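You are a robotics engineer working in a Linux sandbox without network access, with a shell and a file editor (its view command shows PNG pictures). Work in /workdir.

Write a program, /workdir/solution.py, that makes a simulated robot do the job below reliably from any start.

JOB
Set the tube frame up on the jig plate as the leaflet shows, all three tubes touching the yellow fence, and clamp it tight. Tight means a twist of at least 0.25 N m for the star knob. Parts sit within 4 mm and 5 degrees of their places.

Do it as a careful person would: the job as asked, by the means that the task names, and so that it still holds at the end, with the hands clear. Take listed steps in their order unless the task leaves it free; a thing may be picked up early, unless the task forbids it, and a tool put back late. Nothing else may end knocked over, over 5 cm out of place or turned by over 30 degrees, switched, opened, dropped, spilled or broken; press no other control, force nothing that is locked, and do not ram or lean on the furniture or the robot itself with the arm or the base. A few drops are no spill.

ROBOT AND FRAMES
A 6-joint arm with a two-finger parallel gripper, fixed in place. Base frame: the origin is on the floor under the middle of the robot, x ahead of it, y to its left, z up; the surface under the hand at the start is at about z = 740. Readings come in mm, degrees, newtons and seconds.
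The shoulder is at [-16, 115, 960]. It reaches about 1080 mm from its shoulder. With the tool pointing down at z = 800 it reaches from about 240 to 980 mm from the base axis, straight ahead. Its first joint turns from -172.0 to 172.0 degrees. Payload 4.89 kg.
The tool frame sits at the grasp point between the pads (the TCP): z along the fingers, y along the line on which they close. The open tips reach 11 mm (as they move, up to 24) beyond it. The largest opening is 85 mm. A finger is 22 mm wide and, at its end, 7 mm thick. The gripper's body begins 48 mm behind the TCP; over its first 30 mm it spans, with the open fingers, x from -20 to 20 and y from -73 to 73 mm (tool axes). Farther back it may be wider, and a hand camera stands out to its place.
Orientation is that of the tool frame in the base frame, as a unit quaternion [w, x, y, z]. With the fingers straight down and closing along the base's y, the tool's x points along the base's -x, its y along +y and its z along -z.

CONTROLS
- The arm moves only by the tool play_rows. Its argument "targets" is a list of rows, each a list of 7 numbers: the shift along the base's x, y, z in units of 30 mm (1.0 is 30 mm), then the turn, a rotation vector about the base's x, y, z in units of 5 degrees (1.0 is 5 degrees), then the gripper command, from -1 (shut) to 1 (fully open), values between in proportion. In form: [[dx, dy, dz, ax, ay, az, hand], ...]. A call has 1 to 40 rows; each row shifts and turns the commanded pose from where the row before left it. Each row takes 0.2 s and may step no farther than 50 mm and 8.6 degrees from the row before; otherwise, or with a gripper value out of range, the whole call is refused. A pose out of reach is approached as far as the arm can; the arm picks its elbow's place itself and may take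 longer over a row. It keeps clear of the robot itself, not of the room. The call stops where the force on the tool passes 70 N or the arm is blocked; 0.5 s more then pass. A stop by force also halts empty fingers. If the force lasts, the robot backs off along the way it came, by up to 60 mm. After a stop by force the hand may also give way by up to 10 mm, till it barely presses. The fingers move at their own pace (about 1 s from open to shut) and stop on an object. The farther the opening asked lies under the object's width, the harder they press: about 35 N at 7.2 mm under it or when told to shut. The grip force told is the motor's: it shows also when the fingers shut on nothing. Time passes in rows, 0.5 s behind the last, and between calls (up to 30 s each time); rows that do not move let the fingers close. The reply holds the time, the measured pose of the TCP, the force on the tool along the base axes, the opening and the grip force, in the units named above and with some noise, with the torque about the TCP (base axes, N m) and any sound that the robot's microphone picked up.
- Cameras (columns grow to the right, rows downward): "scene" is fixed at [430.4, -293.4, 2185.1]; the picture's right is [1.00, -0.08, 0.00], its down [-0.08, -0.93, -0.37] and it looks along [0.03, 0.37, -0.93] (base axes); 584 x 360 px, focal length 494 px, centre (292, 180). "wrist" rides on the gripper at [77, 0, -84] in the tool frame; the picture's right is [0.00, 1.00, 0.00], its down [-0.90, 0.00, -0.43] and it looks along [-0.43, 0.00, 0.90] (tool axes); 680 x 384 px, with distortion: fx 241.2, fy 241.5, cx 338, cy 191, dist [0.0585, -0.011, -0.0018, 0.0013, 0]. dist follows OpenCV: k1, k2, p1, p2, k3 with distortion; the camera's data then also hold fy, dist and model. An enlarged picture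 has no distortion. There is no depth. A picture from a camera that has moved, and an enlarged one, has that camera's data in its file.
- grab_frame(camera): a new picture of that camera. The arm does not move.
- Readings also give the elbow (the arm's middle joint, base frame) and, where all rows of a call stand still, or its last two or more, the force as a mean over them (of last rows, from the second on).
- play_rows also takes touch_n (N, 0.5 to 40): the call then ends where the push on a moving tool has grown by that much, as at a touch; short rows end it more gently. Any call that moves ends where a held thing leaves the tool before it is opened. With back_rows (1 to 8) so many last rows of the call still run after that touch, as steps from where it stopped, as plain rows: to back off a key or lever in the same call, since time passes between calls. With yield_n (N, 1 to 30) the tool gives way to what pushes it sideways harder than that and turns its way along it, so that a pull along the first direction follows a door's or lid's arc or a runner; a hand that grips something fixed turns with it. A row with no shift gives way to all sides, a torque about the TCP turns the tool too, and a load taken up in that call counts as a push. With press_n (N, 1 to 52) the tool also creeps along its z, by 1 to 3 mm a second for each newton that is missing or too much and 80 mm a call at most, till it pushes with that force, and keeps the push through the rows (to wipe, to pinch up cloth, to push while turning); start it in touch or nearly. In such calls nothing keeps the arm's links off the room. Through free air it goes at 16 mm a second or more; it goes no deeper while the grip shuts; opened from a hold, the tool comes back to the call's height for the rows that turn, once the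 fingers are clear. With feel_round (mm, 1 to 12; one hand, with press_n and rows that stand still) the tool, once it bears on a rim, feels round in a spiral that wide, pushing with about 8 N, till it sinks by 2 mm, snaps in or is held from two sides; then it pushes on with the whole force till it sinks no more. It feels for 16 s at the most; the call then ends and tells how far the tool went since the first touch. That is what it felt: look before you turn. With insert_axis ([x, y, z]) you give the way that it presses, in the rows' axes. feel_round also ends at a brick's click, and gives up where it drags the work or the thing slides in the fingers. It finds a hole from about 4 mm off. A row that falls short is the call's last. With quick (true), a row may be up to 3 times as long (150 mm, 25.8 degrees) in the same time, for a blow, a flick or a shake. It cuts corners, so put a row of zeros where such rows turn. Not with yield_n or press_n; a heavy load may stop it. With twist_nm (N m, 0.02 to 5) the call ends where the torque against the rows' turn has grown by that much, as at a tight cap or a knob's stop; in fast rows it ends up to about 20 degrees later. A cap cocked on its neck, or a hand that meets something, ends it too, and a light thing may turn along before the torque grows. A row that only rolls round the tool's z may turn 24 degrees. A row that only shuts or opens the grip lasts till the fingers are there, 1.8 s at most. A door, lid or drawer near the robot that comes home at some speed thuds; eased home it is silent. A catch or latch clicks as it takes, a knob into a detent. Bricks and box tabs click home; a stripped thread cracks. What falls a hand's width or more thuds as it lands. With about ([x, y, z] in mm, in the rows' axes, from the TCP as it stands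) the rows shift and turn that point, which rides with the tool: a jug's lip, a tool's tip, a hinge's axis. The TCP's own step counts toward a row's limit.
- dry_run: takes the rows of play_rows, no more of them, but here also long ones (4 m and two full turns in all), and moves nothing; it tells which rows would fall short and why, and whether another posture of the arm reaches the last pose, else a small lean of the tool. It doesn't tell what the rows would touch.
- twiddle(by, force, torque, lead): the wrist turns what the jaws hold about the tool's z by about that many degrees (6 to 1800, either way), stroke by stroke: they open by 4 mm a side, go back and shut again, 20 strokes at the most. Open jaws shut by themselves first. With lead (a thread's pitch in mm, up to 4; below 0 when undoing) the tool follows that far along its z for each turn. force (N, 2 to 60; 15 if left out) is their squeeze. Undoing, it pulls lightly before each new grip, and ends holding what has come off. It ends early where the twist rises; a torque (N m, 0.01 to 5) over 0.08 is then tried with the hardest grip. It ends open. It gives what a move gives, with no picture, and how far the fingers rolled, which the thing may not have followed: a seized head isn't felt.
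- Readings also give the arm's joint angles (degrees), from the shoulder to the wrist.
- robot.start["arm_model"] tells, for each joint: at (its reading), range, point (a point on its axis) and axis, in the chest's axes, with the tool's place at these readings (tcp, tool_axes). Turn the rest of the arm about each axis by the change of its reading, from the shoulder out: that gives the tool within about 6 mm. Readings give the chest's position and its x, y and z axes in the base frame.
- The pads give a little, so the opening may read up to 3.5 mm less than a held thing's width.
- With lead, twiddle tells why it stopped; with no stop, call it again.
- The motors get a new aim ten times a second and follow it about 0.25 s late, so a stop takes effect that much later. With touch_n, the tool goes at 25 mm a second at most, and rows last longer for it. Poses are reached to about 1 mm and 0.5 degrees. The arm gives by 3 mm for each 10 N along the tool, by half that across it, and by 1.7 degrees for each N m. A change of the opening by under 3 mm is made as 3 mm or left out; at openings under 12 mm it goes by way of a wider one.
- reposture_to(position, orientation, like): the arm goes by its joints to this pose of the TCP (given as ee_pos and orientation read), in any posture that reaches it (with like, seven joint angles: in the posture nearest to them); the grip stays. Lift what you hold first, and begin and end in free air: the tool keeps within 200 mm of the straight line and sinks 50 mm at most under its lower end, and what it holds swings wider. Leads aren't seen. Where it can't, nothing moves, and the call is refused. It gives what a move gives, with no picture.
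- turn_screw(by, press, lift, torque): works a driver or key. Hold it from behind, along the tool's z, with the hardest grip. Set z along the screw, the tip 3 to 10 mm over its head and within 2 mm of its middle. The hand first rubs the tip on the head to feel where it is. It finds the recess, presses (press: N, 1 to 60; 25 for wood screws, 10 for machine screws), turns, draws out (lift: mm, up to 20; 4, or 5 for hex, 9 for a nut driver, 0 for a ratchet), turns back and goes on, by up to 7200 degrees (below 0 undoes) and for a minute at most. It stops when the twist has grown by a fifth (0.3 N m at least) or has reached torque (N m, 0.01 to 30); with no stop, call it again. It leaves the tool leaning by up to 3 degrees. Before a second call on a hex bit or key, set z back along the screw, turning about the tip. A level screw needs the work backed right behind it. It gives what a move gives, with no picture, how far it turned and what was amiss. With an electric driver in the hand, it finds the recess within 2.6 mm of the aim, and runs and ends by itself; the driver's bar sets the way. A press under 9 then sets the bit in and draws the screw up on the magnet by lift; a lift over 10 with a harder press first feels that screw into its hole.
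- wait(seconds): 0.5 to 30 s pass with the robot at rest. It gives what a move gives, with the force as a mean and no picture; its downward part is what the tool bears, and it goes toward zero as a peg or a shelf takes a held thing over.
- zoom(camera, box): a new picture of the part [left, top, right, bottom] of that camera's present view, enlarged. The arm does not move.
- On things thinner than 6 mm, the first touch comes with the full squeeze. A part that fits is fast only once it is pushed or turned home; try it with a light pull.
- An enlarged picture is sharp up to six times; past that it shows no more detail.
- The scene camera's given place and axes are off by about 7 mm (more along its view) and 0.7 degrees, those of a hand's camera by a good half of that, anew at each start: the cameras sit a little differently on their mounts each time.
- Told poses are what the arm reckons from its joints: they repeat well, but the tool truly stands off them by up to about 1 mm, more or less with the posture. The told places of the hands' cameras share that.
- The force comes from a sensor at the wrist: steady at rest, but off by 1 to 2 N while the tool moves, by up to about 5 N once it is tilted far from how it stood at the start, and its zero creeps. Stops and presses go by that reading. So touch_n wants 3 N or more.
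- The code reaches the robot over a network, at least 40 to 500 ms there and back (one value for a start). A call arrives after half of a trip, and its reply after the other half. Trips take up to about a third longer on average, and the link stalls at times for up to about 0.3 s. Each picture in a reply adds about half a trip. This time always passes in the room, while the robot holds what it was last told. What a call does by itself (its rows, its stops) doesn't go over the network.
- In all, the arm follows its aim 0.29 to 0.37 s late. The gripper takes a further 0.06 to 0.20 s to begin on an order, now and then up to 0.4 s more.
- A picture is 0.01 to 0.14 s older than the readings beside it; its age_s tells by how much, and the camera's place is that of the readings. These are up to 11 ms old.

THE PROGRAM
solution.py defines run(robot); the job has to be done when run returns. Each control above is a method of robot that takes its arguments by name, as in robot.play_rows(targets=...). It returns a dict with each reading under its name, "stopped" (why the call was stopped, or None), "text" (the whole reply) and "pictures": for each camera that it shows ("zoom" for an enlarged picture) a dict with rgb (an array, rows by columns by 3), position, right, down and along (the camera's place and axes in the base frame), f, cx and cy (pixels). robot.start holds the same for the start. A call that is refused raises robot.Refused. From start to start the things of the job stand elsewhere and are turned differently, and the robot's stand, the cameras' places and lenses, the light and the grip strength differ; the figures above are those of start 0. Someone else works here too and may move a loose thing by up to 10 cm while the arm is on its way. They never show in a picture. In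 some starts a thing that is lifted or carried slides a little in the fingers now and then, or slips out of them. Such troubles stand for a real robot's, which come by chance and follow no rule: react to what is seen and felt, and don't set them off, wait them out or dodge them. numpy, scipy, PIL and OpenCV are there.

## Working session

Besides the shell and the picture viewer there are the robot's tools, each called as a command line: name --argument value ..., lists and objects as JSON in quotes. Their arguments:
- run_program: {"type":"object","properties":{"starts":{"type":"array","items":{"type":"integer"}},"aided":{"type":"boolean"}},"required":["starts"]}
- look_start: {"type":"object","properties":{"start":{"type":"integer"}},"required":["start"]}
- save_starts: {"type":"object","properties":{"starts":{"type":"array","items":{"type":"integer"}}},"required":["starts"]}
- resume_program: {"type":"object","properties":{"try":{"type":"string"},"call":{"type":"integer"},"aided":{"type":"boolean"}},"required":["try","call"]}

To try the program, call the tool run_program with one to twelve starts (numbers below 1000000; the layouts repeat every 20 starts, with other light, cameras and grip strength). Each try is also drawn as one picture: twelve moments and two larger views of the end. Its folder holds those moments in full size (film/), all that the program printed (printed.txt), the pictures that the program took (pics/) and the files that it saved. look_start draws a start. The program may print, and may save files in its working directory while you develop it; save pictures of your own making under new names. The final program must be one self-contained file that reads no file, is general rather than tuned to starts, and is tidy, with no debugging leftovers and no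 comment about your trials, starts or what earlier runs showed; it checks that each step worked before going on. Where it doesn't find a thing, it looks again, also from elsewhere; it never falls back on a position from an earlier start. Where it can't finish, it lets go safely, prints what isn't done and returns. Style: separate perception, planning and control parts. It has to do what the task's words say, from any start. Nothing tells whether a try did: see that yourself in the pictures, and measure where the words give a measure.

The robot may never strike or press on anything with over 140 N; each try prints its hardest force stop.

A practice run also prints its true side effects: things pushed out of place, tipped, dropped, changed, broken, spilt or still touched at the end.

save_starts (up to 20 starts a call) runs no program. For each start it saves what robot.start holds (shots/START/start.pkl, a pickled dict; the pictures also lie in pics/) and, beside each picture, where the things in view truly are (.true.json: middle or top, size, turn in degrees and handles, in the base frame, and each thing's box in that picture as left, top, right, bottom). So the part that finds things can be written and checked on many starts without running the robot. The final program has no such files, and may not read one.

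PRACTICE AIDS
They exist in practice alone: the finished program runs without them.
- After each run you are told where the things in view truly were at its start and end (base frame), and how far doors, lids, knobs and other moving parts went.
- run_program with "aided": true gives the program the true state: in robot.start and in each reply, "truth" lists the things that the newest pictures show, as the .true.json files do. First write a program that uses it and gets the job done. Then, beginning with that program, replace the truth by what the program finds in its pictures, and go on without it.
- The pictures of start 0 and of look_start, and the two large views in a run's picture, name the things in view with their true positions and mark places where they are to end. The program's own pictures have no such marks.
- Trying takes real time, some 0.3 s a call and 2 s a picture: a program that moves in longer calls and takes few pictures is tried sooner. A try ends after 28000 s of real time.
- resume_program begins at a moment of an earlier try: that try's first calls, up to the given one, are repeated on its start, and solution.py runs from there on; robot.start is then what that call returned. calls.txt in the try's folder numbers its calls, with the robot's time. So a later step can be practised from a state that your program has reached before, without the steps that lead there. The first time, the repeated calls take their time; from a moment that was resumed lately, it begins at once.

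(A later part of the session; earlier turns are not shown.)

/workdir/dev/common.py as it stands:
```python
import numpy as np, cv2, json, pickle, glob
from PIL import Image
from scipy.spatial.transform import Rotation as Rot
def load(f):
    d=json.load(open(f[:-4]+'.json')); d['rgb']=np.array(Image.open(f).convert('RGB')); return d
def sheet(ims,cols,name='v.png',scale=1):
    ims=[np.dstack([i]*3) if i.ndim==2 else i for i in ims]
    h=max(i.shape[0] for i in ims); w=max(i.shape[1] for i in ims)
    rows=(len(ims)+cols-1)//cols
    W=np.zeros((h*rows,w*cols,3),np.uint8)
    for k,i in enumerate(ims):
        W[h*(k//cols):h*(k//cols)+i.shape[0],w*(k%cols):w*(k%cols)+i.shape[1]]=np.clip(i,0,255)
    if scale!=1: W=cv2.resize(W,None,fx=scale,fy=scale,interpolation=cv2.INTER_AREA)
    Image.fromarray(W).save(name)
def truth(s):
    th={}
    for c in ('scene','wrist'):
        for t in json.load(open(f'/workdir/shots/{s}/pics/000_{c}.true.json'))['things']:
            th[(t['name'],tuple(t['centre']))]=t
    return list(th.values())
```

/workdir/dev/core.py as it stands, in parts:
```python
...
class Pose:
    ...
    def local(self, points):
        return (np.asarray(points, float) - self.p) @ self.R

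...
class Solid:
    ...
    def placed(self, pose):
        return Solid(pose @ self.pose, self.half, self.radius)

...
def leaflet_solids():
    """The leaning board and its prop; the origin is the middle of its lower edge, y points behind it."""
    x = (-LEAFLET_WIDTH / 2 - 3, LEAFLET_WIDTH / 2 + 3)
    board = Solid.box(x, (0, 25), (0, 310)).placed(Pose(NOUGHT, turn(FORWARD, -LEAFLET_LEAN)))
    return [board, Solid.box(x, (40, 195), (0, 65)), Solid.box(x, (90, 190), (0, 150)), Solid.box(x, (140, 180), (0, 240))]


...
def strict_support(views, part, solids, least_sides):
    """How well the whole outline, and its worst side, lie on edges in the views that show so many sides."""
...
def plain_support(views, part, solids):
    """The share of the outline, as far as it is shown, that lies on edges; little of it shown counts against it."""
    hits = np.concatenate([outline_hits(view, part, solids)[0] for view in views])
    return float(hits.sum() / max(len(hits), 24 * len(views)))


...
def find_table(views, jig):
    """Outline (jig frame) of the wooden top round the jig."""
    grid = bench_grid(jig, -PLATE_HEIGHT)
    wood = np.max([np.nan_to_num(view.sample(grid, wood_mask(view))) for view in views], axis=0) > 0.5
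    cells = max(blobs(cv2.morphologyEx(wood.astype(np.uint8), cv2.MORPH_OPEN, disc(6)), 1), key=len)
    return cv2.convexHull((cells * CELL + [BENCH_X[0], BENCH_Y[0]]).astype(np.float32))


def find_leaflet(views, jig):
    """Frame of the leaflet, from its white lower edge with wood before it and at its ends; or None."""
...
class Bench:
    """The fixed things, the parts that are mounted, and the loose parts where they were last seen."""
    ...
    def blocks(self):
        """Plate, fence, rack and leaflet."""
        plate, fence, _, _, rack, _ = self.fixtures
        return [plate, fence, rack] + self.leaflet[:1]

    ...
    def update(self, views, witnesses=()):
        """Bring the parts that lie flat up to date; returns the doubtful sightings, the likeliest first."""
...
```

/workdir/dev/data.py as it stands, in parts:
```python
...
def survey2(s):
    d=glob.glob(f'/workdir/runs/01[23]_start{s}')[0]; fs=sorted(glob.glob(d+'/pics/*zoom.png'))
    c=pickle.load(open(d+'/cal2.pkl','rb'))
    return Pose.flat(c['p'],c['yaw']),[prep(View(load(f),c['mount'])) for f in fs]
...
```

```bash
                tools = [start.shifted(way * gone) for gone in np.linspace(0, length + 6, 8)]
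                if (all(self.reaches(tool) and self.room(tool, 0, but=part) > LEAST_GAP for tool in tools)
                        and self.allows_from(part, part.pose.shifted(way * length), self.relocation)):
                    return Shove(part, start, way * (length + 6))
        return None

    def vantages(self, target, away):
        """Up to three tool poses from which the camera looks at the target along different lines, steepest first."""
        outward = self.reach.wrist(Pose(target, tool_down(0)))[0]
        options = []
        for yaw, lean, slant in product((0, 45, -45, 90, -90), (0, -15, 15, -30, -45), (10, 18)):
            tool = viewpoint(target, outward + yaw, away, lean, slant)
            eye = tool.apply(CAMERA_IN_TOOL)
            sight = (eye - target) / away
            if self.reach.allows(tool) and clearance(np.linspace(target, eye, 20), self.bench.leaflet).min() > 12:
                options.append((angle_between(sight, UP) + abs(yaw) / 9 + abs(lean) / 5, sight, tool))
        chosen = []
        for _, sight, tool in sorted(options, key=lambda option: option[0]):
            if all(angle_between(sight, other) > 22 for other, _ in chosen) and self.room(tool, 85, spacing=12.0) > 20:
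                chosen.append((sight, tool))
                if len(chosen) == 3:
                    break
        return [tool for _, tool in chosen]

    def raised(self, tool, z):
        """The pose at the height z, drawn towards the arm's base if it is out of reach there."""
        tool = tool.shifted(UP * (z - tool.p[2]))
        inward = heading(bearing(self.reach.shoulder - tool.p))
        return next((pose for pose in (tool.shifted(inward * back) for back in range(0, 200, 5))
                     if self.reach.allows(pose, spare=6.0)), tool)

    def clear_height(self, tool, opening, load, margin):
        """The least height, from the pose's own up, at which the hand and its load pass over what is below."""
        lowest = tool.apply(load.points() if load else finger_points(round(opening), 12.0))[:, 2].min()
        floor = tool.p[2] + max(0.0, self.bench.table_z + (CARRY_HEIGHT if load else TRAVEL_HEIGHT) - lowest)
        for z in floor + np.array([0, 8, 16, 24, 32, 42, 54, 70, 90, 120, 160, 220]):
            if self.room(self.raised(tool, z), opening, load=load, spacing=12.0) > margin:
                break
        return z

    def route(self, start, goal, opening, load=None):
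        """Poses of a way through free air that rises as far as the things under it ask."""
        margin = min(12.0, *(self.room(end, opening, load=load, spacing=12.0) - 1.5 for end in (start, goal)))
        hub = self.bench.jig.apply([0, -90, 120])
        for corners in ([start, goal], [start, Pose(hub, start.R), Pose(hub, goal.R), goal]):
            line = [pose for a, b in zip(corners, corners[1:]) for pose in self.reach.between(a, b, 16.0, 6.0)]
            heights = np.array([self.clear_height(pose, opening, load, max(margin, 4.0)) for pose in line])
            apart = np.abs(np.subtract.outer(np.arange(len(line)), np.arange(len(line))))
            way = [self.raised(pose, z) for pose, z in zip(line, np.max(heights - 8.0 * np.maximum(apart - 1, 0), axis=1))]
            if all(self.reach.allows(pose, spare=4.0) for pose in way):
                break
        return (way if load else way[:-1:2] + way[-1:]) + [goal]


EOF
cat > p4_arm.py <<'EOF'
# ======================================================================================
# Control: the arm
# ======================================================================================

class Trouble(Exception):
    """A step did not work; the message tells what was seen or felt."""


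class Arm:
    """Moves the tool along straight lines, works the fingers and takes pictures.

    `pose` is where the tool is, `aim` where it has been told to be.
    """

    ROW_SHIFT, ROW_TURN, FULL_OPENING = 30.0, 5.0, 85.0
    WIDE = (113, 0, 567, 256)
    STILL = (NOUGHT, NOUGHT)

    def __init__(self, robot):
        self.robot = robot
        self.reach = Reach(robot.start)
        self.mount = np.zeros(6)
        self.note(robot.start)
        self.aim = self.pose
        self.opening = min(self.width, self.FULL_OPENING)
        self.lens = View(robot.start["pictures"]["wrist"])
        self.lens_in_tool = self.pose.inverse() @ self.lens.told

    def note(self, reply):
        w, x, y, z = reply["orientation"]
        self.pose = Pose(np.array(reply["ee_pos"], float), Rotation.from_quat([x, y, z, w]).as_matrix())
        self.width = float(reply["width"])
        self.reply = reply

    def call(self, control, **arguments):
        try:
            return getattr(self.robot, control)(**arguments)
        except self.robot.Refused as refusal:
            raise Trouble(f"the robot refused {control}: {refusal}") from refusal

    def play(self, steps, **options):
        """Play (shift, rotation vector) steps; returns why they were stopped, or None."""
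        hand = 2 * self.opening / self.FULL_OPENING - 1
        for first in range(0, len(steps), 40):
            batch = steps[first:first + 40]
            rows = [[*(shift / self.ROW_SHIFT).tolist(), *(spin / self.ROW_TURN).tolist(), hand] for shift, spin in batch]
            self.note(self.call("play_rows", targets=rows, **options))
            for shift, spin in batch:
                self.aim = Pose(self.aim.p + shift, rotation(spin) @ self.aim.R)
            if self.reply["stopped"] or "press_n" in options or distance(self.aim, self.pose) > 6:
                self.aim = self.pose
            if self.reply["stopped"]:
                return self.reply["stopped"]
        return None

    def move(self, *goals, stride=40.0, rest=1, **options):
        """Go through the goals in turn; returns why the move was stopped, or None."""
        steps = []
        for start, goal in zip((self.aim,) + goals, goals):
            poses = self.reach.between(start, goal, stride, 8.0)
            steps += [(b.p - a.p, rotation_vector(b.R @ a.R.T)) for a, b in zip(poses, poses[1:])]
        return self.play(steps + [self.STILL] * rest, **options)

    def go(self, *goals, **options):
        """A move through free air."""
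        stopped = self.move(*goals, **options)
        if stopped:
            raise Trouble(f"a move was cut short ({stopped})")

    def step(self, shift, stride=15.0):
        self.go(self.aim.shifted(shift), stride=stride)

    def feel(self, shift, force=5.0, stride=3.0):
        """Move slowly until something is touched; returns whether it was."""
        stopped = self.move(self.aim.shifted(shift), stride=stride, rest=0, touch_n=force)
        if stopped and "force" not in stopped:
            raise Trouble(f"a move was cut short ({stopped})")
        return bool(stopped)

    def weigh(self, shift=NOUGHT):
        """Make a small step; returns the force and the torque at rest after it."""
        self.go(self.aim.shifted(shift), rest=4)
        return np.array([self.reply.get("mean force", self.reply["ft_force"]), self.reply["torque"]], float)

    def feel_round(self, radius, force):
        """Press down and circle until what is held drops into its hole."""
        self.play([self.STILL] * 2, press_n=force, feel_round=radius, insert_axis=[0, 0, -1])

    def set_opening(self, opening):
        self.opening = float(np.clip(opening, 0, self.FULL_OPENING))
        self.play([self.STILL] * 2)

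    def screw(self, degrees, torque):
        """Turn what is between the fingers down its thread; returns whether the torque was reached."""
        self.note(self.call("twiddle", by=degrees, force=15, torque=torque, lead=THREAD_PITCH))
        self.aim, self.opening = self.pose, self.width
        return "rose to the torque" in (self.reply["stopped"] or "")

    def look_round(self):
        """The whole pictures of both cameras."""
        return [View(self.call("grab_frame", camera=camera)["pictures"][camera]) for camera in ("scene", "wrist")]

    def look(self, box=WIDE):
        picture = self.call("zoom", camera="wrist", box=[int(v) for v in box])["pictures"]["zoom"]
        hand = finger_solids(self.width) + palm_solids()[:1]
        return View(picture, self.mount, [solid.placed(self.pose) for solid in hand])

    def look_at(self, points, margin=10.0):
        """An enlarged picture of these points and so many mm round them."""
        self.lens.told = self.pose @ self.lens_in_tool
        self.lens.remount(self.mount)
        uv = self.lens.project(points[self.lens.camera.local(points)[:, 2] > 20])
        size = np.array(self.lens.rgb.shape[1::-1], float)
        pad = margin / self.lens.mm_per_pixel(points.mean(axis=0))
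        low, high = np.clip(uv.min(axis=0) - pad, 0, size), np.clip(uv.max(axis=0) + pad, 0, size)
        half = size / 2 * np.clip(np.max((high - low) / size), 1 / 5, 0.99)
        middle = np.clip((low + high) / 2, half, size - half)
        return self.look((*(middle - half), *(middle + half)))


# ======================================================================================
# Control: finding the jig
# ======================================================================================

CALIBRATION_VIEWS = (((0, 0), 0, 340, 0), ((-130, 0), 0, 300, 0), ((130, 0), 0, 300, 0), ((0, 0), -90, 260, 0),
                     ((0, 0), -45, 260, -25), ((0, 0), 45, 260, 18), ((0, 0), 90, 260, 0))


def lookouts(arm):
    """Views in which to seek the jig: those of the start, then new ones from high up over the bench."""
    yield from map(View, arm.robot.start["pictures"].values())
    ahead = bearing(arm.pose.p)
    for swing in (0, -25, -50, -75, 25):
        arm.go(Pose(heading(ahead + swing) * 520 + UP * 1180, tool_down(ahead + swing, -15)), rest=2)
        yield from arm.look_round()


def find_jig(arm):
    """The jig frame to a few mm."""
    arm.step(UP * max(0.0, 1060 - arm.pose.p[2]), stride=40.0)
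    for view in lookouts(arm):
        jig = find_jig_roughly(view, TABLE_Z_GUESS + PLATE_HEIGHT)
        if jig and arm.reach.allows(viewpoint(jig.p, jig.yaw + 90, 340)):
            arm.go(viewpoint(jig.p, jig.yaw + 90, 340), rest=2)
            view = arm.look()
            jig = snap_to_holes(view, find_jig_roughly(view, jig.p[2]) or jig)
            if jig:
                return jig
    raise Trouble("the jig plate is not to be seen")


def measure_jig(arm):
    """The exact jig frame; the same pictures tell how the hand camera sits on its mount."""
    jig, sightings = find_jig(arm), []
    for aim, yaw, away, lean in CALIBRATION_VIEWS:
        arm.go(viewpoint(jig.apply([*aim, 0]), jig.yaw + 90 + yaw, away, lean), rest=2)
        view = arm.look()
        seen = snap_to_holes(view, jig)
        if seen:
            sightings.append((view, *sight_holes(view, seen)))
    if sum(len(places) >= 6 for _, places, _ in sightings) < 3:
        raise Trouble("too few of the plate's holes are to be seen")
    jig, arm.mount, error = calibrate(sightings, jig)
    if error > 0.6:
        raise Trouble("the pictures of the plate do not agree")
    return jig


EOF
cat > p5_job.py <<'EOF'
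# ======================================================================================
# Control: looking for parts
# ======================================================================================

SURVEY_VIEWS = ((320, -150, 0), (320, -90, -22), (0, -90, -22), (0, -150, 0), (-350, -150, 0), (-350, -90, -22))
SURVEY_HEIGHT = 410.0


class Eye:
    """Carries the hand camera about and keeps the bench up to date."""

    def __init__(self, arm, planner):
        self.arm, self.planner, self.bench = arm, planner, planner.bench

    def view_from(self, tool):
        arm = self.arm
        arm.opening = Arm.FULL_OPENING
        arm.go(*self.planner.route(arm.aim, tool, arm.opening), rest=2)
        return arm.look()

    def close_up(self, part):
        return self.arm.look_at(part.points())

    def examine(self, point, away):
        """Look at a place from two sides, and from a third if a part is still missing; returns the views."""
        tools = self.planner.vantages(point, away)
        views = [self.view_from(tool) for tool in tools[:2][::-1]][::-1]
        self.bench.update(views[:1], views[1:])
        if self.bench.missing():
            views += [self.view_from(tool) for tool in tools[2:]]
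            self.bench.update(views[1:], views[:1])
            self.bench.find_tumbled(views)
        return views

    def survey(self, shift=NOUGHT):
        """Look over the whole bench, and more closely at what may be a missing part."""
        bench, views = self.bench, []
        for x, y, lean in SURVEY_VIEWS:
            axes = tool_down(bench.jig.yaw + 90, lean)
            views.append(self.view_from(Pose(bench.jig.apply([x, y, SURVEY_HEIGHT] + shift) - axes @ CAMERA_IN_TOOL, axes)))
        if bench.table is None:
            bench.table = find_table(views, bench.jig)
        leaflet = not bench.leaflet and find_leaflet(views, bench.jig)
        if leaflet:
            bench.leaflet = [solid.placed(leaflet) for solid in leaflet_solids()]
        doubtful = [part for part in bench.update(views) if part.shape in bench.missing()]
        for part in doubtful[:4]:
            if part.shape in bench.missing():
                self.examine(part.pose.p, 190 + part.shape.length / 2)

    def search(self, near, needed):
        """Look for missing parts: round a point, over the bench and, for one that is needed now, from elsewhere."""
        bench = self.bench
        if near is not None and bench.missing():
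            self.examine(near, 310)
        if bench.missing():
            self.survey()
        for shift in ((110, 40, -40), (-110, -40, -40)):
            if needed in bench.missing() and not any(part.shape is needed for part in bench.loose):
                self.examine(bench.jig.p, 330)
                self.survey(np.array(shift, float))

    def inspect(self, part):
        """Look at a loose part from near by; returns it as it lies now, or None if it is no longer there."""
        bench = self.bench
        bench.loose.remove(part)
        older = list(bench.loose)
        views = self.examine(part.pose.p, 170 + part.shape.length / 2)
        seen = [other for other in bench.loose
                if other.shape is part.shape and other not in older and distance(other.pose, part.pose) < 45]
        if not seen:
            return None
        part = min(seen, key=lambda other: distance(other.pose, part.pose))
        bench.refine(part, views)
        return part

    def confirm(self, part):
        """Check in a new picture that a part is where it should be; returns where exactly it is."""
        seen = self.bench.resight(part, self.close_up(part))
        if seen.support < 0.4:
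            raise Trouble(f"the {part.shape.name} is not where it should be")
        return seen.pose

    def review(self):
        """Check the mounted parts in two pictures of the jig."""
        tools = self.planner.vantages(self.bench.jig.apply([-35, 0, 30]), 330)
        self.bench.review([self.view_from(tool) for tool in tools[:2][::-1]])


# ======================================================================================
# Control: handling parts
# ======================================================================================

class Hand:
    """Takes, carries, sets down and pushes parts.  `held` is the part in the tool frame, if any."""

    def __init__(self, arm, planner, eye):
        self.arm, self.planner, self.bench, self.eye = arm, planner, planner.bench, eye
        self.held = self.grip = self.sighted = None

    def travel(self, goal, opening=None):
        arm = self.arm
        if opening is not None:
            arm.opening = opening
        arm.go(*self.planner.route(arm.aim, goal, max(arm.width, arm.opening), self.held),
               stride=20.0 if self.held else 40.0, rest=2)

    def load(self):
        """The held part where it is now."""
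        return Part(self.held.shape, self.arm.pose @ self.held.pose, 1.0)

    def is_holding(self):
        return self.held is not None and self.arm.width > self.grip.width - 7

    def sight_held(self, pose):
        """The held part in the tool frame as a new picture shows it, starting from a guess."""
        arm = self.arm
        part = Part(self.held.shape, arm.pose @ pose)
        freedom = (0.1, 0.1, 5.0, 0.1, 0.1, 0.3) if part.shape.is_round else (1.0, 0.1, 5.0, 0.1, 5.0, 0.3)
        view = self.eye.close_up(part)
        seen = fit_part([view], part, freedom, [], turn(UP, bearing(arm.pose.R[:, 1]) - 90))
        return Part(part.shape, arm.pose.inverse() @ seen.pose, plain_support([view], seen, []))

    def follow_slide(self):
        """Check that the part is still held, and follow it if it has slid between the fingers."""
        held = self.held
        if not self.is_holding():
            raise Trouble(f"the {held.shape.name} has left the fingers")
        seen = self.sight_held(self.sighted)
        slide = seen.pose @ self.sighted.inverse()
        if seen.support > 0.35 and np.linalg.norm(slide.apply(held.points()) - held.points(), axis=1).max() > 1.5:
            held.pose, self.sighted = slide @ held.pose, seen.pose

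    def take(self, plan):
        """Grip a part, having checked in pictures that it is still there, and lift it."""
        arm, part = self.arm, plan.part
        out = way_out(plan.pick)
        self.travel(plan.pick.shifted(out * 40), plan.opening)
        seen = self.eye.confirm(part)
        part.pose = Pose(seen.p, part.pose.R if part.shape is PIN else seen.R)
        arm.go(plan.pick.shifted(out * 32))
        self.planner.failed_picks.append(plan.pick)
        if arm.feel(-out * 32, 6.0):
            raise Trouble(f"the fingers met something on their way down to the {part.shape.name}")
        place = arm.pose.local(self.eye.confirm(part).p)
        arm.set_opening(0)
        if not -6 < arm.width - plan.grip.width < 4:
            raise Trouble(f"the fingers shut to {arm.width:.0f} mm on the {part.shape.name}")
        self.planner.failed_picks.pop()
        self.bench.loose.remove(part)
        self.grip = plan.grip
        self.held = Part(part.shape, Pose(np.array([place[0], plan.grip.held.p[1], place[2]]), plan.grip.held.R))
        self.sighted = self.sight_held(self.held.pose).pose
        arm.step(UP * 40)

    def tool_for(self, goal):
        return goal @ self.held.pose.inverse()

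    def height_over(self, goal):
        return self.load().pose.p[2] - goal.p[2]

    def hover(self, goal, height):
        """Bring the held part so high over a goal, looking at it on the way down."""
        self.travel(self.tool_for(goal).shifted(UP * (height + 20)))
        self.arm.step(-UP * 12, stride=10.0)
        self.follow_slide()
        self.arm.go(self.tool_for(goal).shifted(UP * height), stride=10.0, rest=2)

    def lower(self, goal):
        """Lower the held part until it bears on something; returns how high over the goal that is."""
        self.arm.feel(-UP * (self.height_over(goal) + 6))
        if abs(self.height_over(goal)) > 2:
            self.follow_slide()
        return self.height_over(goal)

    def let_go(self):
        """Open the fingers and draw them off; returns the part as it was left."""
        arm, part = self.arm, self.load()
        arm.set_opening(arm.width + RELEASE)
        self.held = None
        arm.step(way_out(arm.aim) * 40)
        return part

    def set_down(self, goal):
        """Put the held part on the open table."""
        self.travel(self.tool_for(goal).shifted(UP * 25))
        self.arm.feel(-UP * 35)
        self.bench.loose.append(self.let_go())

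    def put_aside(self):
        """Put the held part on the open table near by, or where it is if there is no such place."""
        options = (self.planner.best_goal(self.grip, goals) for goals in self.planner.better_places(self.load()))
        best = next(filter(None, options), None)
        if best:
            self.set_down(best[1])
        else:
            self.set_down_here()

    def set_down_here(self):
        self.arm.feel(-UP * (self.load().points()[:, 2].min() - self.bench.table_z + 8))
        self.bench.loose.append(self.let_go())

    def back_off(self):
        """Get clear of whatever the hand has met, keeping hold of a part only if it is still gripped."""
        arm = self.arm
        if not self.held:
            arm.set_opening(max(arm.width + RELEASE, arm.opening) if arm.opening < arm.width - 3 else arm.opening)
        arm.move(arm.aim.shifted((UP if self.held else way_out(arm.aim)) * 36), stride=12.0, rest=2)
        if not self.is_holding():
            self.held = None

    def shove(self, plan):
        arm = self.arm
        self.travel(plan.start.shifted(UP * 45), 0.0)
        self.eye.confirm(plan.part)
        if arm.feel(-UP * 45, 6.0) or arm.feel(plan.shift, 12.0):
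            raise Trouble(f"the fingers met something while pushing the {plan.part.shape.name}")
        back = plan.shift / np.linalg.norm(plan.shift) * -4
        arm.go(arm.aim.shifted(back), arm.aim.shifted(back + UP * 45), stride=15.0)
        plan.part.pose = plan.part.pose.shifted(plan.shift + 1.5 * back)

    def push_home(self, side, way):
        """Push a tube at a point of its side (jig frame) with the shut fingers' edge until it stops."""
        arm, jig = self.arm, self.bench.jig
        side, way = jig.apply(side), jig.R @ way
        yaw = min(bearing(way), bearing(-way), key=lambda yaw: self.planner.strain(Pose(side, tool_down(yaw))))
        home = Pose(side - way * 11 + UP * (tip_reach(0) + 4), tool_down(yaw))
        self.travel(home.shifted(UP * 40 - way * 11), 0.0)
        if arm.feel(-UP * 40, 6.0):
            raise Trouble("the fingers met something on their way down beside a tube")
        for force in (9.0, 18.0):
            touched = arm.feel(way * ((home.p - arm.aim.p) @ way + 6), force, stride=1.5)
            short = (home.p - arm.pose.p) @ way
            if short < 2:
                break
        arm.go(arm.aim.shifted(-way * 5), arm.aim.shifted(UP * 40 - way * 5), stride=15.0)
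        if not touched or short > 2:
            raise Trouble(f"a tube that was pushed home stops {short:.0f} mm short of its place")


# ======================================================================================
# The job
# ======================================================================================

MOST_ACTIONS, MOST_TROUBLES = 60, 14
TIGHT = 0.5


class Job:
    """Works through the leaflet, one checked action at a time."""

    def __init__(self, arm):
        self.arm = arm
        self.bench = Bench(measure_jig(arm))
        self.planner = Planner(self.bench, arm.reach)
        self.eye = Eye(arm, self.planner)
        self.hand = Hand(arm, self.planner, self.eye)
        self.last_place = None
        self.accounted = self.reviewed = self.square = self.tight = False

    # ---- seating a part that hovers over its place

    def seat_in_hole(self, step, goal):
        """A pin into its hole, or the bar over the stud."""
        if self.hand.lower(goal) > step.rim / 2:
            self.arm.feel_round(3.0, 10.0)
            self.hand.lower(goal)

    def seat_long_tube(self, _step, goal):
        self.hand.lower(goal)

    def seat_short_tube(self, step, goal):
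        """Ease it in between the long tubes, shifting it away from whichever end catches."""
        arm, hand, across = self.arm, self.hand, self.bench.jig.R[:, 1]
        for _ in range(7):
            over, free = arm.aim, arm.weigh()
            while hand.height_over(goal) > step.rim - 4:
                force, torque = arm.weigh(-UP * 1.2) - free
                if force[2] > 1.5:
                    break
            else:
                hand.lower(goal)
                return
            contact = arm.pose.p + np.cross(UP, torque) / force[2] * 1000
            side = np.sign((contact - hand.load().pose.p) @ across)
            arm.go(over, over.shifted(-across * side * 0.8), stride=5.0)

    def seat_knob(self, step, goal):
        """Set it on the stud and start it on the thread."""
        if self.hand.lower(goal) > step.rim - 1.2:
            self.arm.feel_round(2.5, 8.0)
        if self.hand.height_over(goal) < step.rim + 3:
            self.arm.screw(360, TIGHT)

    # ---- actions

    def mount(self, step, plan):
        hand, shape = self.hand, step.shape
        seat = {LONG_TUBE: self.seat_long_tube, SHORT_TUBE: self.seat_short_tube, KNOB: self.seat_knob}
        hand.take(plan)
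        hand.hover(plan.goal, step.rim + 4)
        seat.get(shape, self.seat_in_hole)(step, plan.goal)
        height = hand.height_over(plan.goal)
        if height > step.play[2] + 2:
            raise Trouble(f"the {shape.name} stops {height:.0f} mm over its place")
        part = hand.let_go()
        self.bench.mounted[step] = part
        if shape is KNOB:
            self.reviewed = False
            return
        part.pose = plan.goal
        part.pose = self.eye.confirm(part)
        if shape is LONG_TUBE:
            self.push_home(step, step.pushes)
        if shape is SHORT_TUBE:
            self.square = False

    def push_home(self, step, pushes):
        for side, way in pushes:
            self.hand.push_home(side, way)
        self.bench.mounted[step].pose = self.bench.jig @ step.place

    def square_up(self):
        """Push the long tubes against their pins, then all three against the fence."""
        for which in (slice(1, None), slice(0, 1)):
            for step in STEPS:
                if step.pushes:
                    self.push_home(step, step.pushes[which])
        self.square = True

    def fetch(self, part, step=None):
        """Look at a loose part, then mount it or else put it where and how it is easier to take."""
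        planner, self.last_place = self.planner, part.pose.p
        part = self.eye.inspect(part)
        if not part:
            self.accounted = False
        elif plan := step and planner.mounting(part, step):
            self.mount(step, plan)
        elif plan := planner.relocation(part):
            self.hand.take(plan)
            self.hand.set_down(plan.goal)
        elif plan := planner.shove(part):
            self.hand.shove(plan)
        else:
            raise Trouble(f"there is no room to take the {part.shape.name}")

    def choose(self, step):
        """The loose part that is easiest to bring to this step's place."""
        def cost(part):
            plan = self.planner.mounting(part, step)
            return plan.cost if plan else np.inf
        return min((part for part in self.bench.loose if part.shape is step.shape), key=cost, default=None)

    def tighten(self):
        """Screw the knob down until the wrist feels the full twist."""
        arm, knob = self.arm, self.bench.mounted[KNOB_STEP]
        centre = np.append(knob.pose.p[:2], self.bench.jig.apply(KNOB_STEP.place.p)[2] + tip_reach(KNOB_FLATS) - 6)
        tool = min((Pose(centre, tool_down(knob.pose.yaw + yaw)) for yaw in range(0, 360, 60)), key=self.planner.strain)
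        self.hand.travel(tool.shifted(UP * 40), KNOB_FLATS + 18)
        if arm.feel(-UP * 40, 6.0):
            raise Trouble("the fingers met something on their way down to the star knob")
        for _ in range(5):
            self.tight = arm.screw(1080, TIGHT)
            if self.tight:
                break
            arm.go(Pose(centre, tool_down(bearing(arm.pose.R[:, 1]) - 90)))
        arm.set_opening(KNOB_FLATS + 18)
        arm.step(UP * 45)
        if not self.tight:
            raise Trouble("the star knob does not come tight")

    def advance(self):
        """Take the next action; returns whether there was any left."""
        bench, step = self.bench, next(iter(self.bench.open_steps()), None)
        if self.hand.held:
            self.hand.put_aside()
        elif not self.accounted:
            self.eye.search(self.last_place, step and step.shape)
            self.accounted = True
        elif bench.strays():
            self.fetch(bench.strays()[0])
            self.reviewed = self.square = False
        elif bench.mounted and not self.reviewed:
            self.eye.review()
            self.reviewed, self.last_place = True, bench.jig.p
            self.accounted = not bench.missing()
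        elif step in (BAR_STEP, KNOB_STEP) and not self.square:
            self.square_up()
            self.reviewed = False
        elif step:
            part = self.choose(step)
            if not part:
                raise Trouble(f"no {step.shape.name} is to be seen")
            self.fetch(part, step)
        elif not self.tight:
            self.tighten()
            self.reviewed = False
        else:
            return False
        return True

    def recover(self):
        """After a trouble, take nothing on the jig for granted."""
        if self.hand.held:
            self.last_place = np.append(self.hand.load().pose.p[:2], self.bench.jig.p[2])
        self.hand.back_off()
        self.accounted = self.reviewed = self.square = False

    def work(self):
        troubles = 0
        for _ in range(MOST_ACTIONS):
            try:
                if troubles > MOST_TROUBLES or not self.advance():
                    break
            except Trouble as trouble:
                print(f"Trying again: {trouble}.")
                troubles += 1
                self.recover()

    def faults(self):
        """What is not as the leaflet has it."""
        found = [f"a {step.shape.name} is not in its place" for step in self.bench.open_steps()]
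        for step, part in self.bench.mounted.items():
            shift, angle = self.bench.miss(step, part)
            if np.abs(shift).max() > 3 or angle > 4 or (step.shape in TUBES and shift[0] > 1.5):
                found.append(f"a {step.shape.name} is {np.linalg.norm(shift):.0f} mm and {angle:.0f} degrees off its place")
        return found + ["the star knob is not tight"] * (not self.tight)


def run(robot):
    job = Job(Arm(robot))
    job.work()
    faults = job.faults()
    print("Not done: " + "; ".join(faults) + "." if faults else "The frame is set up and clamped.")
EOF
cat > dev_tail.py <<'EOF'


# ---- practice only
import pickle, os, json, random, traceback
CFG = json.load(open('/workdir/dev/cfg.json'))
LOG = [None]
JOB = [None]
def say(*what):
    if LOG[0] is None: LOG[0] = open('log.txt', 'w')
    j = JOB[0]
    print(f"[{j.arm.reply['clock']:.0f}]" if j and hasattr(j, 'arm') else '', *what, file=LOG[0], flush=True) if False else LOG[0].write((f"[{j.arm.reply['clock']:.0f}] " if j and hasattr(j, 'arm') else '') + ' '.join(map(str, what)) + '\n')
    LOG[0].flush()
np.set_printoptions(suppress=True)
def where(pose):
    local = JOB[0].bench.jig.inverse() @ pose
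    return f"{local.p.round(1).tolist()} yaw {local.yaw:.1f} tilt {angle_between(local.R[:, 2], UP):.1f}"
def tell(p): return f"{p.shape.name} {where(p.pose)} s{p.support:.2f}" if p else None
class Counting:
    def __init__(self, robot, n=0): self.r, self.n, self.start, self.truth = robot, n, robot.start, None
    def __getattr__(self, k):
        f = getattr(self.r, k)
        if k == 'Refused': return f
        def g(**a):
            self.n += 1
            r = f(**a)
            if k == 'zoom': self.truth = r.get('truth')
            return r
        return g
def state_of(job):
    b = job.bench; P = lambda p: (p.shape.name, p.pose.p, p.pose.R, p.support)
    S = lambda s: (s.pose.p, s.pose.R, s.half, s.radius)
    return dict(jig=(b.jig.p, b.jig.R), table=b.table, leaflet=[S(s) for s in b.leaflet], loose=[P(p) for p in b.loose],
              mounted={STEPS.index(k): P(p) for k, p in b.mounted.items()}, mount=job.arm.mount, opening=job.arm.opening, aim=(job.arm.aim.p, job.arm.aim.R),
              flags={k: getattr(job, k) for k in ('last_place', 'accounted', 'reviewed', 'square', 'tight')})
def bench_of(st):
    N = {s.name: s for s in SHAPES}
    P = lambda t: Part(N[t[0]], Pose(t[1], t[2]), t[3])
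    b = Bench(Pose(*st['jig'])); b.table = st['table']; b.leaflet = [Solid(Pose(s[0], s[1]), s[2], s[3]) for s in st['leaflet']]
    b.loose = [P(t) for t in st['loose']]; b.mounted = {STEPS[k]: P(t) for k, t in st['mounted'].items()}
    return b
def pack(v):
    return dict(rgb=v.rgb.astype(np.uint8), position=v.camera.p, right=v.camera.R[:, 0], down=v.camera.R[:, 1], along=v.camera.R[:, 2], f=v.f, cx=v.centre[0], cy=v.centre[1],
                screens=[(s.pose.p, s.pose.R, s.half, s.radius) for s in v.screens])
def unpack(d): return View(d, np.zeros(6), [Solid(Pose(s[0], s[1]), s[2], s[3]) for s in d['screens']])
def hook(cls, name, before=None, after=None):
    f = getattr(cls, name)
    def g(self, *a, **k):
        b = before(self, *a, **k) if before else None
        r = f(self, *a, **k)
        if after: after(self, r, b, *a, **k)
        return r
    setattr(cls, name, g)
def _adv(job):
    if not job.hand.held: pickle.dump(state_of(job), open(f'state_{job.arm.robot.n:03d}.pkl', 'wb'))
    say('== call', job.arm.robot.n, 'mounted', len(job.bench.mounted), 'loose', len(job.bench.loose), *[k for k in ('accounted', 'reviewed', 'square') if not getattr(job, k)])
def _case(kind):
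    def f(b, views, *a):
        j = JOB[0]
        pickle.dump(dict(state=state_of(j), views=[pack(v) for v in views], truth=j.arm.robot.truth), open(f'{kind}_{j.arm.robot.n:03d}.pkl', 'wb'))
        return list(b.loose)
    return f
def _plan(tag):
    def f(s, r, b, plan):
        say(tag, 'width', s.arm.width, 'N', s.arm.reply['gripper_force'], 'held', s.held.pose.p.round(1), 'lean', round(angle_between(plan.grip.held.R[:, 2], -UP)), 'open', plan.opening)
    return f
def install():
    hook(Job, 'advance', _adv)
    hook(Job, '__init__', lambda s, a: JOB.__setitem__(0, s), lambda s, r, b, a: say('jig', s.bench.jig.p.round(1), round(s.bench.jig.yaw, 2)))
    hook(Job, 'recover', lambda s: say('TROUBLE', str(__import__('sys').exc_info()[1])[:110], 'width', s.arm.width, where(s.arm.pose)))
    hook(Bench, 'find_tumbled', _case('tumbled'), lambda s, r, b, v: say('tumbled', JOB[0].arm.robot.n, [tell(p) for p in s.loose if p not in b], 'missing', [x.name for x in s.missing()]))
    hook(Bench, 'review', _case('review'), lambda s, r, b, v: say('review', JOB[0].arm.robot.n, *[f"{STEPS.index(k)}:{s.miss(k, p)[0].round(1).tolist()}{s.miss(k, p)[1]:.1f}/{p.support:.2f}".replace(' ', '') for k, p in s.mounted.items()]))
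    hook(Eye, 'survey', None, lambda s, r, b, *a: say('survey', [(p.shape.name[:2], round(p.support, 2)) for p in s.bench.loose], 'missing', [x.name for x in s.bench.missing()]))
    hook(Eye, 'inspect', None, lambda s, r, b, p: say('inspect', tell(r) or 'NONE for ' + tell(p)))
    hook(Bench, 'resight', None, lambda s, r, b, p, v: say('confirm', (r.pose.p - p.pose.p).round(1), round(wrap(r.pose.yaw - p.pose.yaw), 1), round(r.support, 2)))
    hook(Hand, 'take', None, _plan('took'))
    hook(Hand, 'sight_held', None, lambda s, r, b, p: say('sight', (r.pose.p - p.p).round(1), rotation_vector(r.pose.R @ p.R.T).round(1), round(r.support, 2)))
    hook(Hand, 'hover', None, lambda s, r, b, g, h: say('hover', (s.arm.pose.p - s.arm.aim.p).round(1), rotation_vector(s.arm.pose.R @ s.arm.aim.R.T).round(1)))
    hook(Hand, 'lower', None, lambda s, r, b, g: say('lower', round(r, 1)))
    hook(Hand, 'let_go', None, lambda s, r, b: say('left', tell(r)))
    hook(Hand, 'shove', lambda s, p: say('shove', p.shift.round()))
    hook(Arm, 'feel_round', None, lambda s, r, b, *a: say('feel_round', (s.reply['stopped'] or 'None')[:90]))
    hook(Arm, 'weigh', None, lambda s, r, b, *a: say('weigh', r[0].round(2), r[1], JOB[0].bench.jig.local(JOB[0].hand.load().pose.p).round(1)))
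    hook(Arm, 'screw', None, lambda s, r, b, *a: say('screw', r, s.reply.get('fingers rolled'), s.reply['stopped'], where(s.pose)))
    def _feel(s, r, b, shift, force=5.0, stride=3.0):
        if stride == 1.5: say('push', r, JOB[0].bench.jig.local(s.pose.p).round(1))
    hook(Arm, 'feel', None, _feel)
    if CFG.get('drop'):
        rng = random.Random(); left = [CFG.get('most', 4)]; travel = Hand.travel
        def dropping(s, goal, opening=None):
            j = JOB[0]
            if s.held and left[0] and s.bench.off_plate(goal.p) < 0 and rng.random() < CFG['drop'].get(s.held.shape.name, 0):
                way = s.planner.route(s.arm.aim, goal, s.arm.width, s.held)
                near = [k for k, p in enumerate(way) if s.bench.off_plate(p.p) < CFG.get('near', 70) and k > 0] or [len(way) - 1]
                k = rng.choice(near); left[0] -= 1; arm = s.arm
                if k > 3: arm.go(*way[:k - 3], stride=20.0, rest=0)
                arm.opening = min(85, arm.width + 20)
                arm.move(*way[max(0, k - 3):k + 2], stride=20.0)
                arm.set_opening(0)
                say('INJECTED drop', s.held.shape.name, where(s.load().pose))
                raise Trouble('injected drop')
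            travel(s, goal, opening)
        Hand.travel = dropping
_run = run
def run(robot):
    install()
    try:
        if robot.start['clock'] < 0.5:
            pickle.dump({k: v for k, v in robot.start.items()}, open('start.pkl', 'wb'))
            _run(Counting(robot))
            return
        d, n = CFG['resume']
        c = Counting(robot, int(n)); c.start = pickle.load(open(f'/workdir/runs/{d}/start.pkl', 'rb'))
        pickle.dump(c.start, open('start.pkl', 'wb'))
        st = pickle.load(open(f'/workdir/runs/{d}/state_{int(n):03d}.pkl', 'rb'))
        job = JOB[0] = Job.__new__(Job); arm = job.arm = Arm(c); arm.note(robot.start)
        arm.mount, arm.opening, arm.aim = st['mount'], st['opening'], Pose(*st['aim'])
        job.bench = bench_of(st); job.planner = Planner(job.bench, arm.reach); job.eye = Eye(arm, job.planner); job.hand = Hand(arm, job.planner, job.eye)
        job.__dict__.update(st['flags'])
        if CFG.get('hook'): exec(open('/workdir/dev/' + CFG['hook']).read(), {**globals(), 'job': job})
        else:
            job.work(); print(job.faults())
    except Exception:
        say(traceback.format_exc()); raise
EOF
echo '{}' > cfg.json
sh mk.sh && cat > t8.py <<'EOF'
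from data import *
import time,sys
for s in map(int,sys.argv[1:]):
    jig,vs=survey2(s)
    b=Bench(jig); b.table=find_table(vs,jig); L=find_leaflet(vs,jig)
    if L is not None: b.leaflet=[x.placed(L) for x in leaflet_solids()]
    t=time.time(); weak=b.update(vs[7:]); ps=b.loose; t2=time.time()-t
    pickle.dump(b,open(f'bench{s%20}.pkl','wb'))
    out=[]
    T=[t for t in truth(s%20) if t['name'] in NAMES]
    for p in ps:
        c=[t for t in T if NAMES[t['name']] is p.shape]; e=99
        if c: t=min(c,key=lambda t:np.linalg.norm(t['centre'][:2]-p.pose.p[:2])); e=np.linalg.norm(t['centre'][:2]-p.pose.p[:2])
        out.append(f"{p.shape.name[:2] if p.shape is not PIN else 'p'}{p.support*100:.0f}"+('' if p.pose.R[2,2]>.9 else f'(R{p.pose.R[2,2]:.0f})')+(f'NEW{jig.local(p.pose.p).round()[:2].astype(int)}' if e>15 else '')+(f'e{e:.0f}' if 3<e<=15 else ''))
        if e<15: T.remove(t)
    print(s,f'{t2:.0f}s',' '.join(out),*[('MISS',t['name'][:6],jig.local(t['centre'])[:2].round().tolist()) for t in T],'weak',[(p.shape.name[:4],round(p.support,2)) for p in weak[:2]],[x.name for x in b.missing()],flush=True)
EOF
export OMP_NUM_THREADS=1 OPENBLAS_NUM_THREADS=1; (python3 t8.py 20 21 22 23 24 25 27 28 29 30 > o1.txt 2>&1 & python3 t8.py 31 32 33 34 35 36 37 38 39 > o2.txt 2>&1; wait); cat o1.txt o2.txt
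```

```text
20 12s p96 st96 p96 p96 lo96 p95 cl91 sh85 lo80 weak [('star', 0.39), ('star', 0.37)] []
21 12s p97 p96 lo96 lo96 p95 st95 sh94 ('MISS', 'stop p', [196.0, -125.0]) ('MISS', 'clamp ', [132.0, 62.0]) weak [('clam', 0.61), ('stop', 0.45)] ['stop pin', 'clamp bar']
22 12s p94 st94 p93 p93 lo93 sh91 lo91 cl85 p82 weak [('star', 0.39), ('long', 0.35)] []
23 14s lo97 p95 cl93 lo93 p92 p92 sh90 p80 st76 weak [('star', 0.69), ('star', 0.45)] []
24 12s st97 p95 lo95 p94 p93 lo93 cl90 p89 sh88 weak [('long', 0.34), ('star', 0.34)] []
25 13s p96 p96 sh93 p91 st87 lo81 cl77 p75(R-0)e7 ('MISS', 'long s', [-215.0, 67.0]) weak [('long', 0.68), ('star', 0.4)] ['long tube']
27 13s st97 sh96 p96 p93 p90 cl89 lo83 p80(R-0)e6 lo80 weak [('star', 0.38), ('star', 0.38)] []
28 13s st96 p96 p95 lo94 sh93 cl93 p91 lo87 ('MISS', 'stop p', [146.0, 117.0]) weak [('stop', 0.69), ('star', 0.43)] ['stop pin']
29 11s cl99 st97 p95 p95 sh92 p89 p88 lo86 ('MISS', 'long s', [-184.0, 75.0]) weak [('long', 0.72), ('star', 0.37)] ['long tube']
30 10s lo96 p95 lo95 p92 st92 cl90 p90 p88 sh86 weak [('star', 0.39), ('star', 0.35)] []
31 12s p97 p97 cl96 lo96 p95 p93 st93 lo89 sh88 weak [('star', 0.46), ('star', 0.41)] []
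32 12s sh96 p96 st95 p94 lo89 p84 cl84 lo80 ('MISS', 'stop p', [180.0, -164.0]) weak [('stop', 0.62), ('star', 0.39)] ['stop pin']
33 12s p97 p96 cl95 p94 lo94 p92 sh92 st77 ('MISS', 'long s', [-374.0, 13.0]) weak [('long', 0.62), ('star', 0.47)] ['long tube']
34 10s cl97 p94 lo92 p92 p89 p87 sh87 lo74 ('MISS', 'star k', [139.0, -20.0]) weak [('star', 0.56), ('star', 0.4)] ['star knob']
35 12s p95 sh95 p94 p94 st94 p86 lo84 cl82 ('MISS', 'long s', [-429.0, 147.0]) weak [('long', 0.7), ('star', 0.34)] ['long tube']
36 12s p97 lo97 p96 p96 cl93 lo92 st90 p90 sh88 weak [('star', 0.43), ('star', 0.38)] []
37 12s st96 p96 p95 cl93 sh91 p89 lo88 lo87 p87 weak [('star', 0.66), ('star', 0.42)] []
38 14s st97 sh97 p96 cl93 p91 p91 p90 lo82 lo75 weak [('star', 0.4), ('star', 0.38)] []
39 10s st95 p94 lo94 sh94 p91 cl86 p86 p84 ('MISS', 'long s', [-299.0, -38.0]) weak [('star', 0.67), ('long', 0.65)] ['long tube']
```

```bash
cd /workdir/dev && cat > t13.py <<'EOF'
from data import *
import time,sys
for s in map(int,sys.argv[1:]):
    jig,vs=survey2(s)
    b=Bench(jig); b.table=find_table(vs,jig); L=find_leaflet(vs,jig)
    if L is not None: b.leaflet=[x.placed(L) for x in leaflet_solids()]
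    weak=b.update(vs[7:])
    for p in b.loose+weak:
        if .5<p.support<.8: print(s,p.shape.name,jig.local(p.pose.p).round(),round(p.tilt),round(p.support,2),[round(strict_support([v],p,b.blocks(),3 if p.shape.is_round else 4),2) for v in vs[7:]],[round(plain_support([v],p,b.blocks()),2) for v in vs[7:]])
EOF
export OMP_NUM_THREADS=1 OPENBLAS_NUM_THREADS=1; (python3 t13.py 21 23 25 28 29 32 > o1.txt 2>&1 & python3 t13.py 33 34 35 37 39 > o2.txt 2>&1; wait); cat o1.txt o2.txt
```

```text
21 clamp bar [132.  62. -17.] 0 0.61 [0.84, 0.0, 0.0, 0.39, 0.0, 0.0] [0.88, 0.96, 0.6, 0.63, 0.11, 0.0]
23 stop pin [ -41. -170.    2.] 0 0.8 [0.0, 0.0, 0.0, 0.78, 0.82, 0.0] [0.47, 0.0, 0.0, 0.91, 0.89, 0.0]
23 star knob [  58. -144.   -0.] 0 0.76 [0.69, 0.0, 0.0, 0.83, 0.0, 0.0] [0.77, 0.0, 0.0, 0.85, 0.0, 0.0]
23 star knob [ 207. -248.   -5.] 90 0.69 [0.69, 0.0, 0.0, 0.0, 0.0, 0.0] [0.78, 0.0, 0.0, 0.0, 0.0, 0.0]
25 clamp bar [250.  66. -17.] 0 0.77 [0.57, 0.0, 0.92, 0.81, 0.0, 0.0] [0.71, 0.7, 0.95, 0.86, 0.0, 0.0]
25 stop pin [266. -75. -11.] 90 0.75 [0.78, 0.0, 0.0, 0.71, 0.0, 0.0] [0.84, 0.0, 0.0, 0.89, 0.0, 0.0]
25 long tube [-214.   67.   -9.] 0 0.68 [0.0, 0.0, 0.0, 0.42, 0.95, 0.0] [0.0, 0.0, 0.98, 0.77, 0.97, 0.97]
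28 stop pin [152. 116. -11.] 90 0.69 [0.57, 0.52, 0.7, 0.81, 0.0, 0.0] [0.79, 0.68, 0.77, 0.82, 0.0, 0.0]
29 long tube [-183.   75.   -9.] 0 0.72 [0.0, 0.0, 0.0, 0.57, 0.87, 0.0] [0.0, 0.0, 0.98, 0.81, 0.92, 0.97]
32 stop pin [ 178. -171.  -12.] 90 0.62 [0.48, 0.0, 0.0, 0.75, 0.0, 0.0] [0.75, 0.0, 0.0, 0.83, 0.0, 0.0]
33 star knob [ 132. -134.   -1.] 0 0.77 [0.59, 0.0, 0.0, 0.96, 0.0, 0.0] [0.77, 0.0, 0.0, 0.96, 0.0, 0.0]
33 long tube [-374.   13.   -9.] 0 0.62 [0.0, 0.0, 0.0, 0.0, 0.62, 0.0] [0.0, 0.0, 0.98, 0.98, 0.89, 0.97]
34 long tube [-305.   -5.   -9.] 0 0.74 [0.0, 0.0, 0.0, 0.96, 0.52, 0.0] [0.0, 0.0, 0.97, 0.98, 0.71, 0.69]
34 star knob [138. -20.  -0.] 0 0.56 [0.43, 0.0, 0.0, 0.69, 0.0, 0.0] [0.66, 0.64, 0.78, 0.88, 0.0, 0.0]
35 long tube [-427.  145.   -9.] 0 0.7 [0.0, 0.0, 0.0, 0.0, 0.0, 0.7] [0.0, 0.0, 0.84, 0.88, 0.94, 0.84]
37 star knob [ -39. -232.   -5.] 90 0.66 [0.0, 0.0, 0.0, 0.66, 0.0, 0.0] [0.0, 0.0, 0.0, 0.78, 0.2, 0.0]
39 star knob [ 155. -233.   -5.] 90 0.67 [0.67, 0.0, 0.0, 0.18, 0.0, 0.0] [0.76, 0.0, 0.0, 0.36, 0.0, 0.0]
39 long tube [-300.  -37.   -9.] 0 0.65 [0.0, 0.0, 0.0, 0.95, 0.36, 0.0] [0.0, 0.0, 0.96, 0.98, 0.64, 0.74]
39 star knob [-287. -233.   -5.] 90 0.6 [0.0, 0.0, 0.0, 0.0, 0.6, 0.0] [0.0, 0.0, 0.0, 0.04, 0.79, 0.0]
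```

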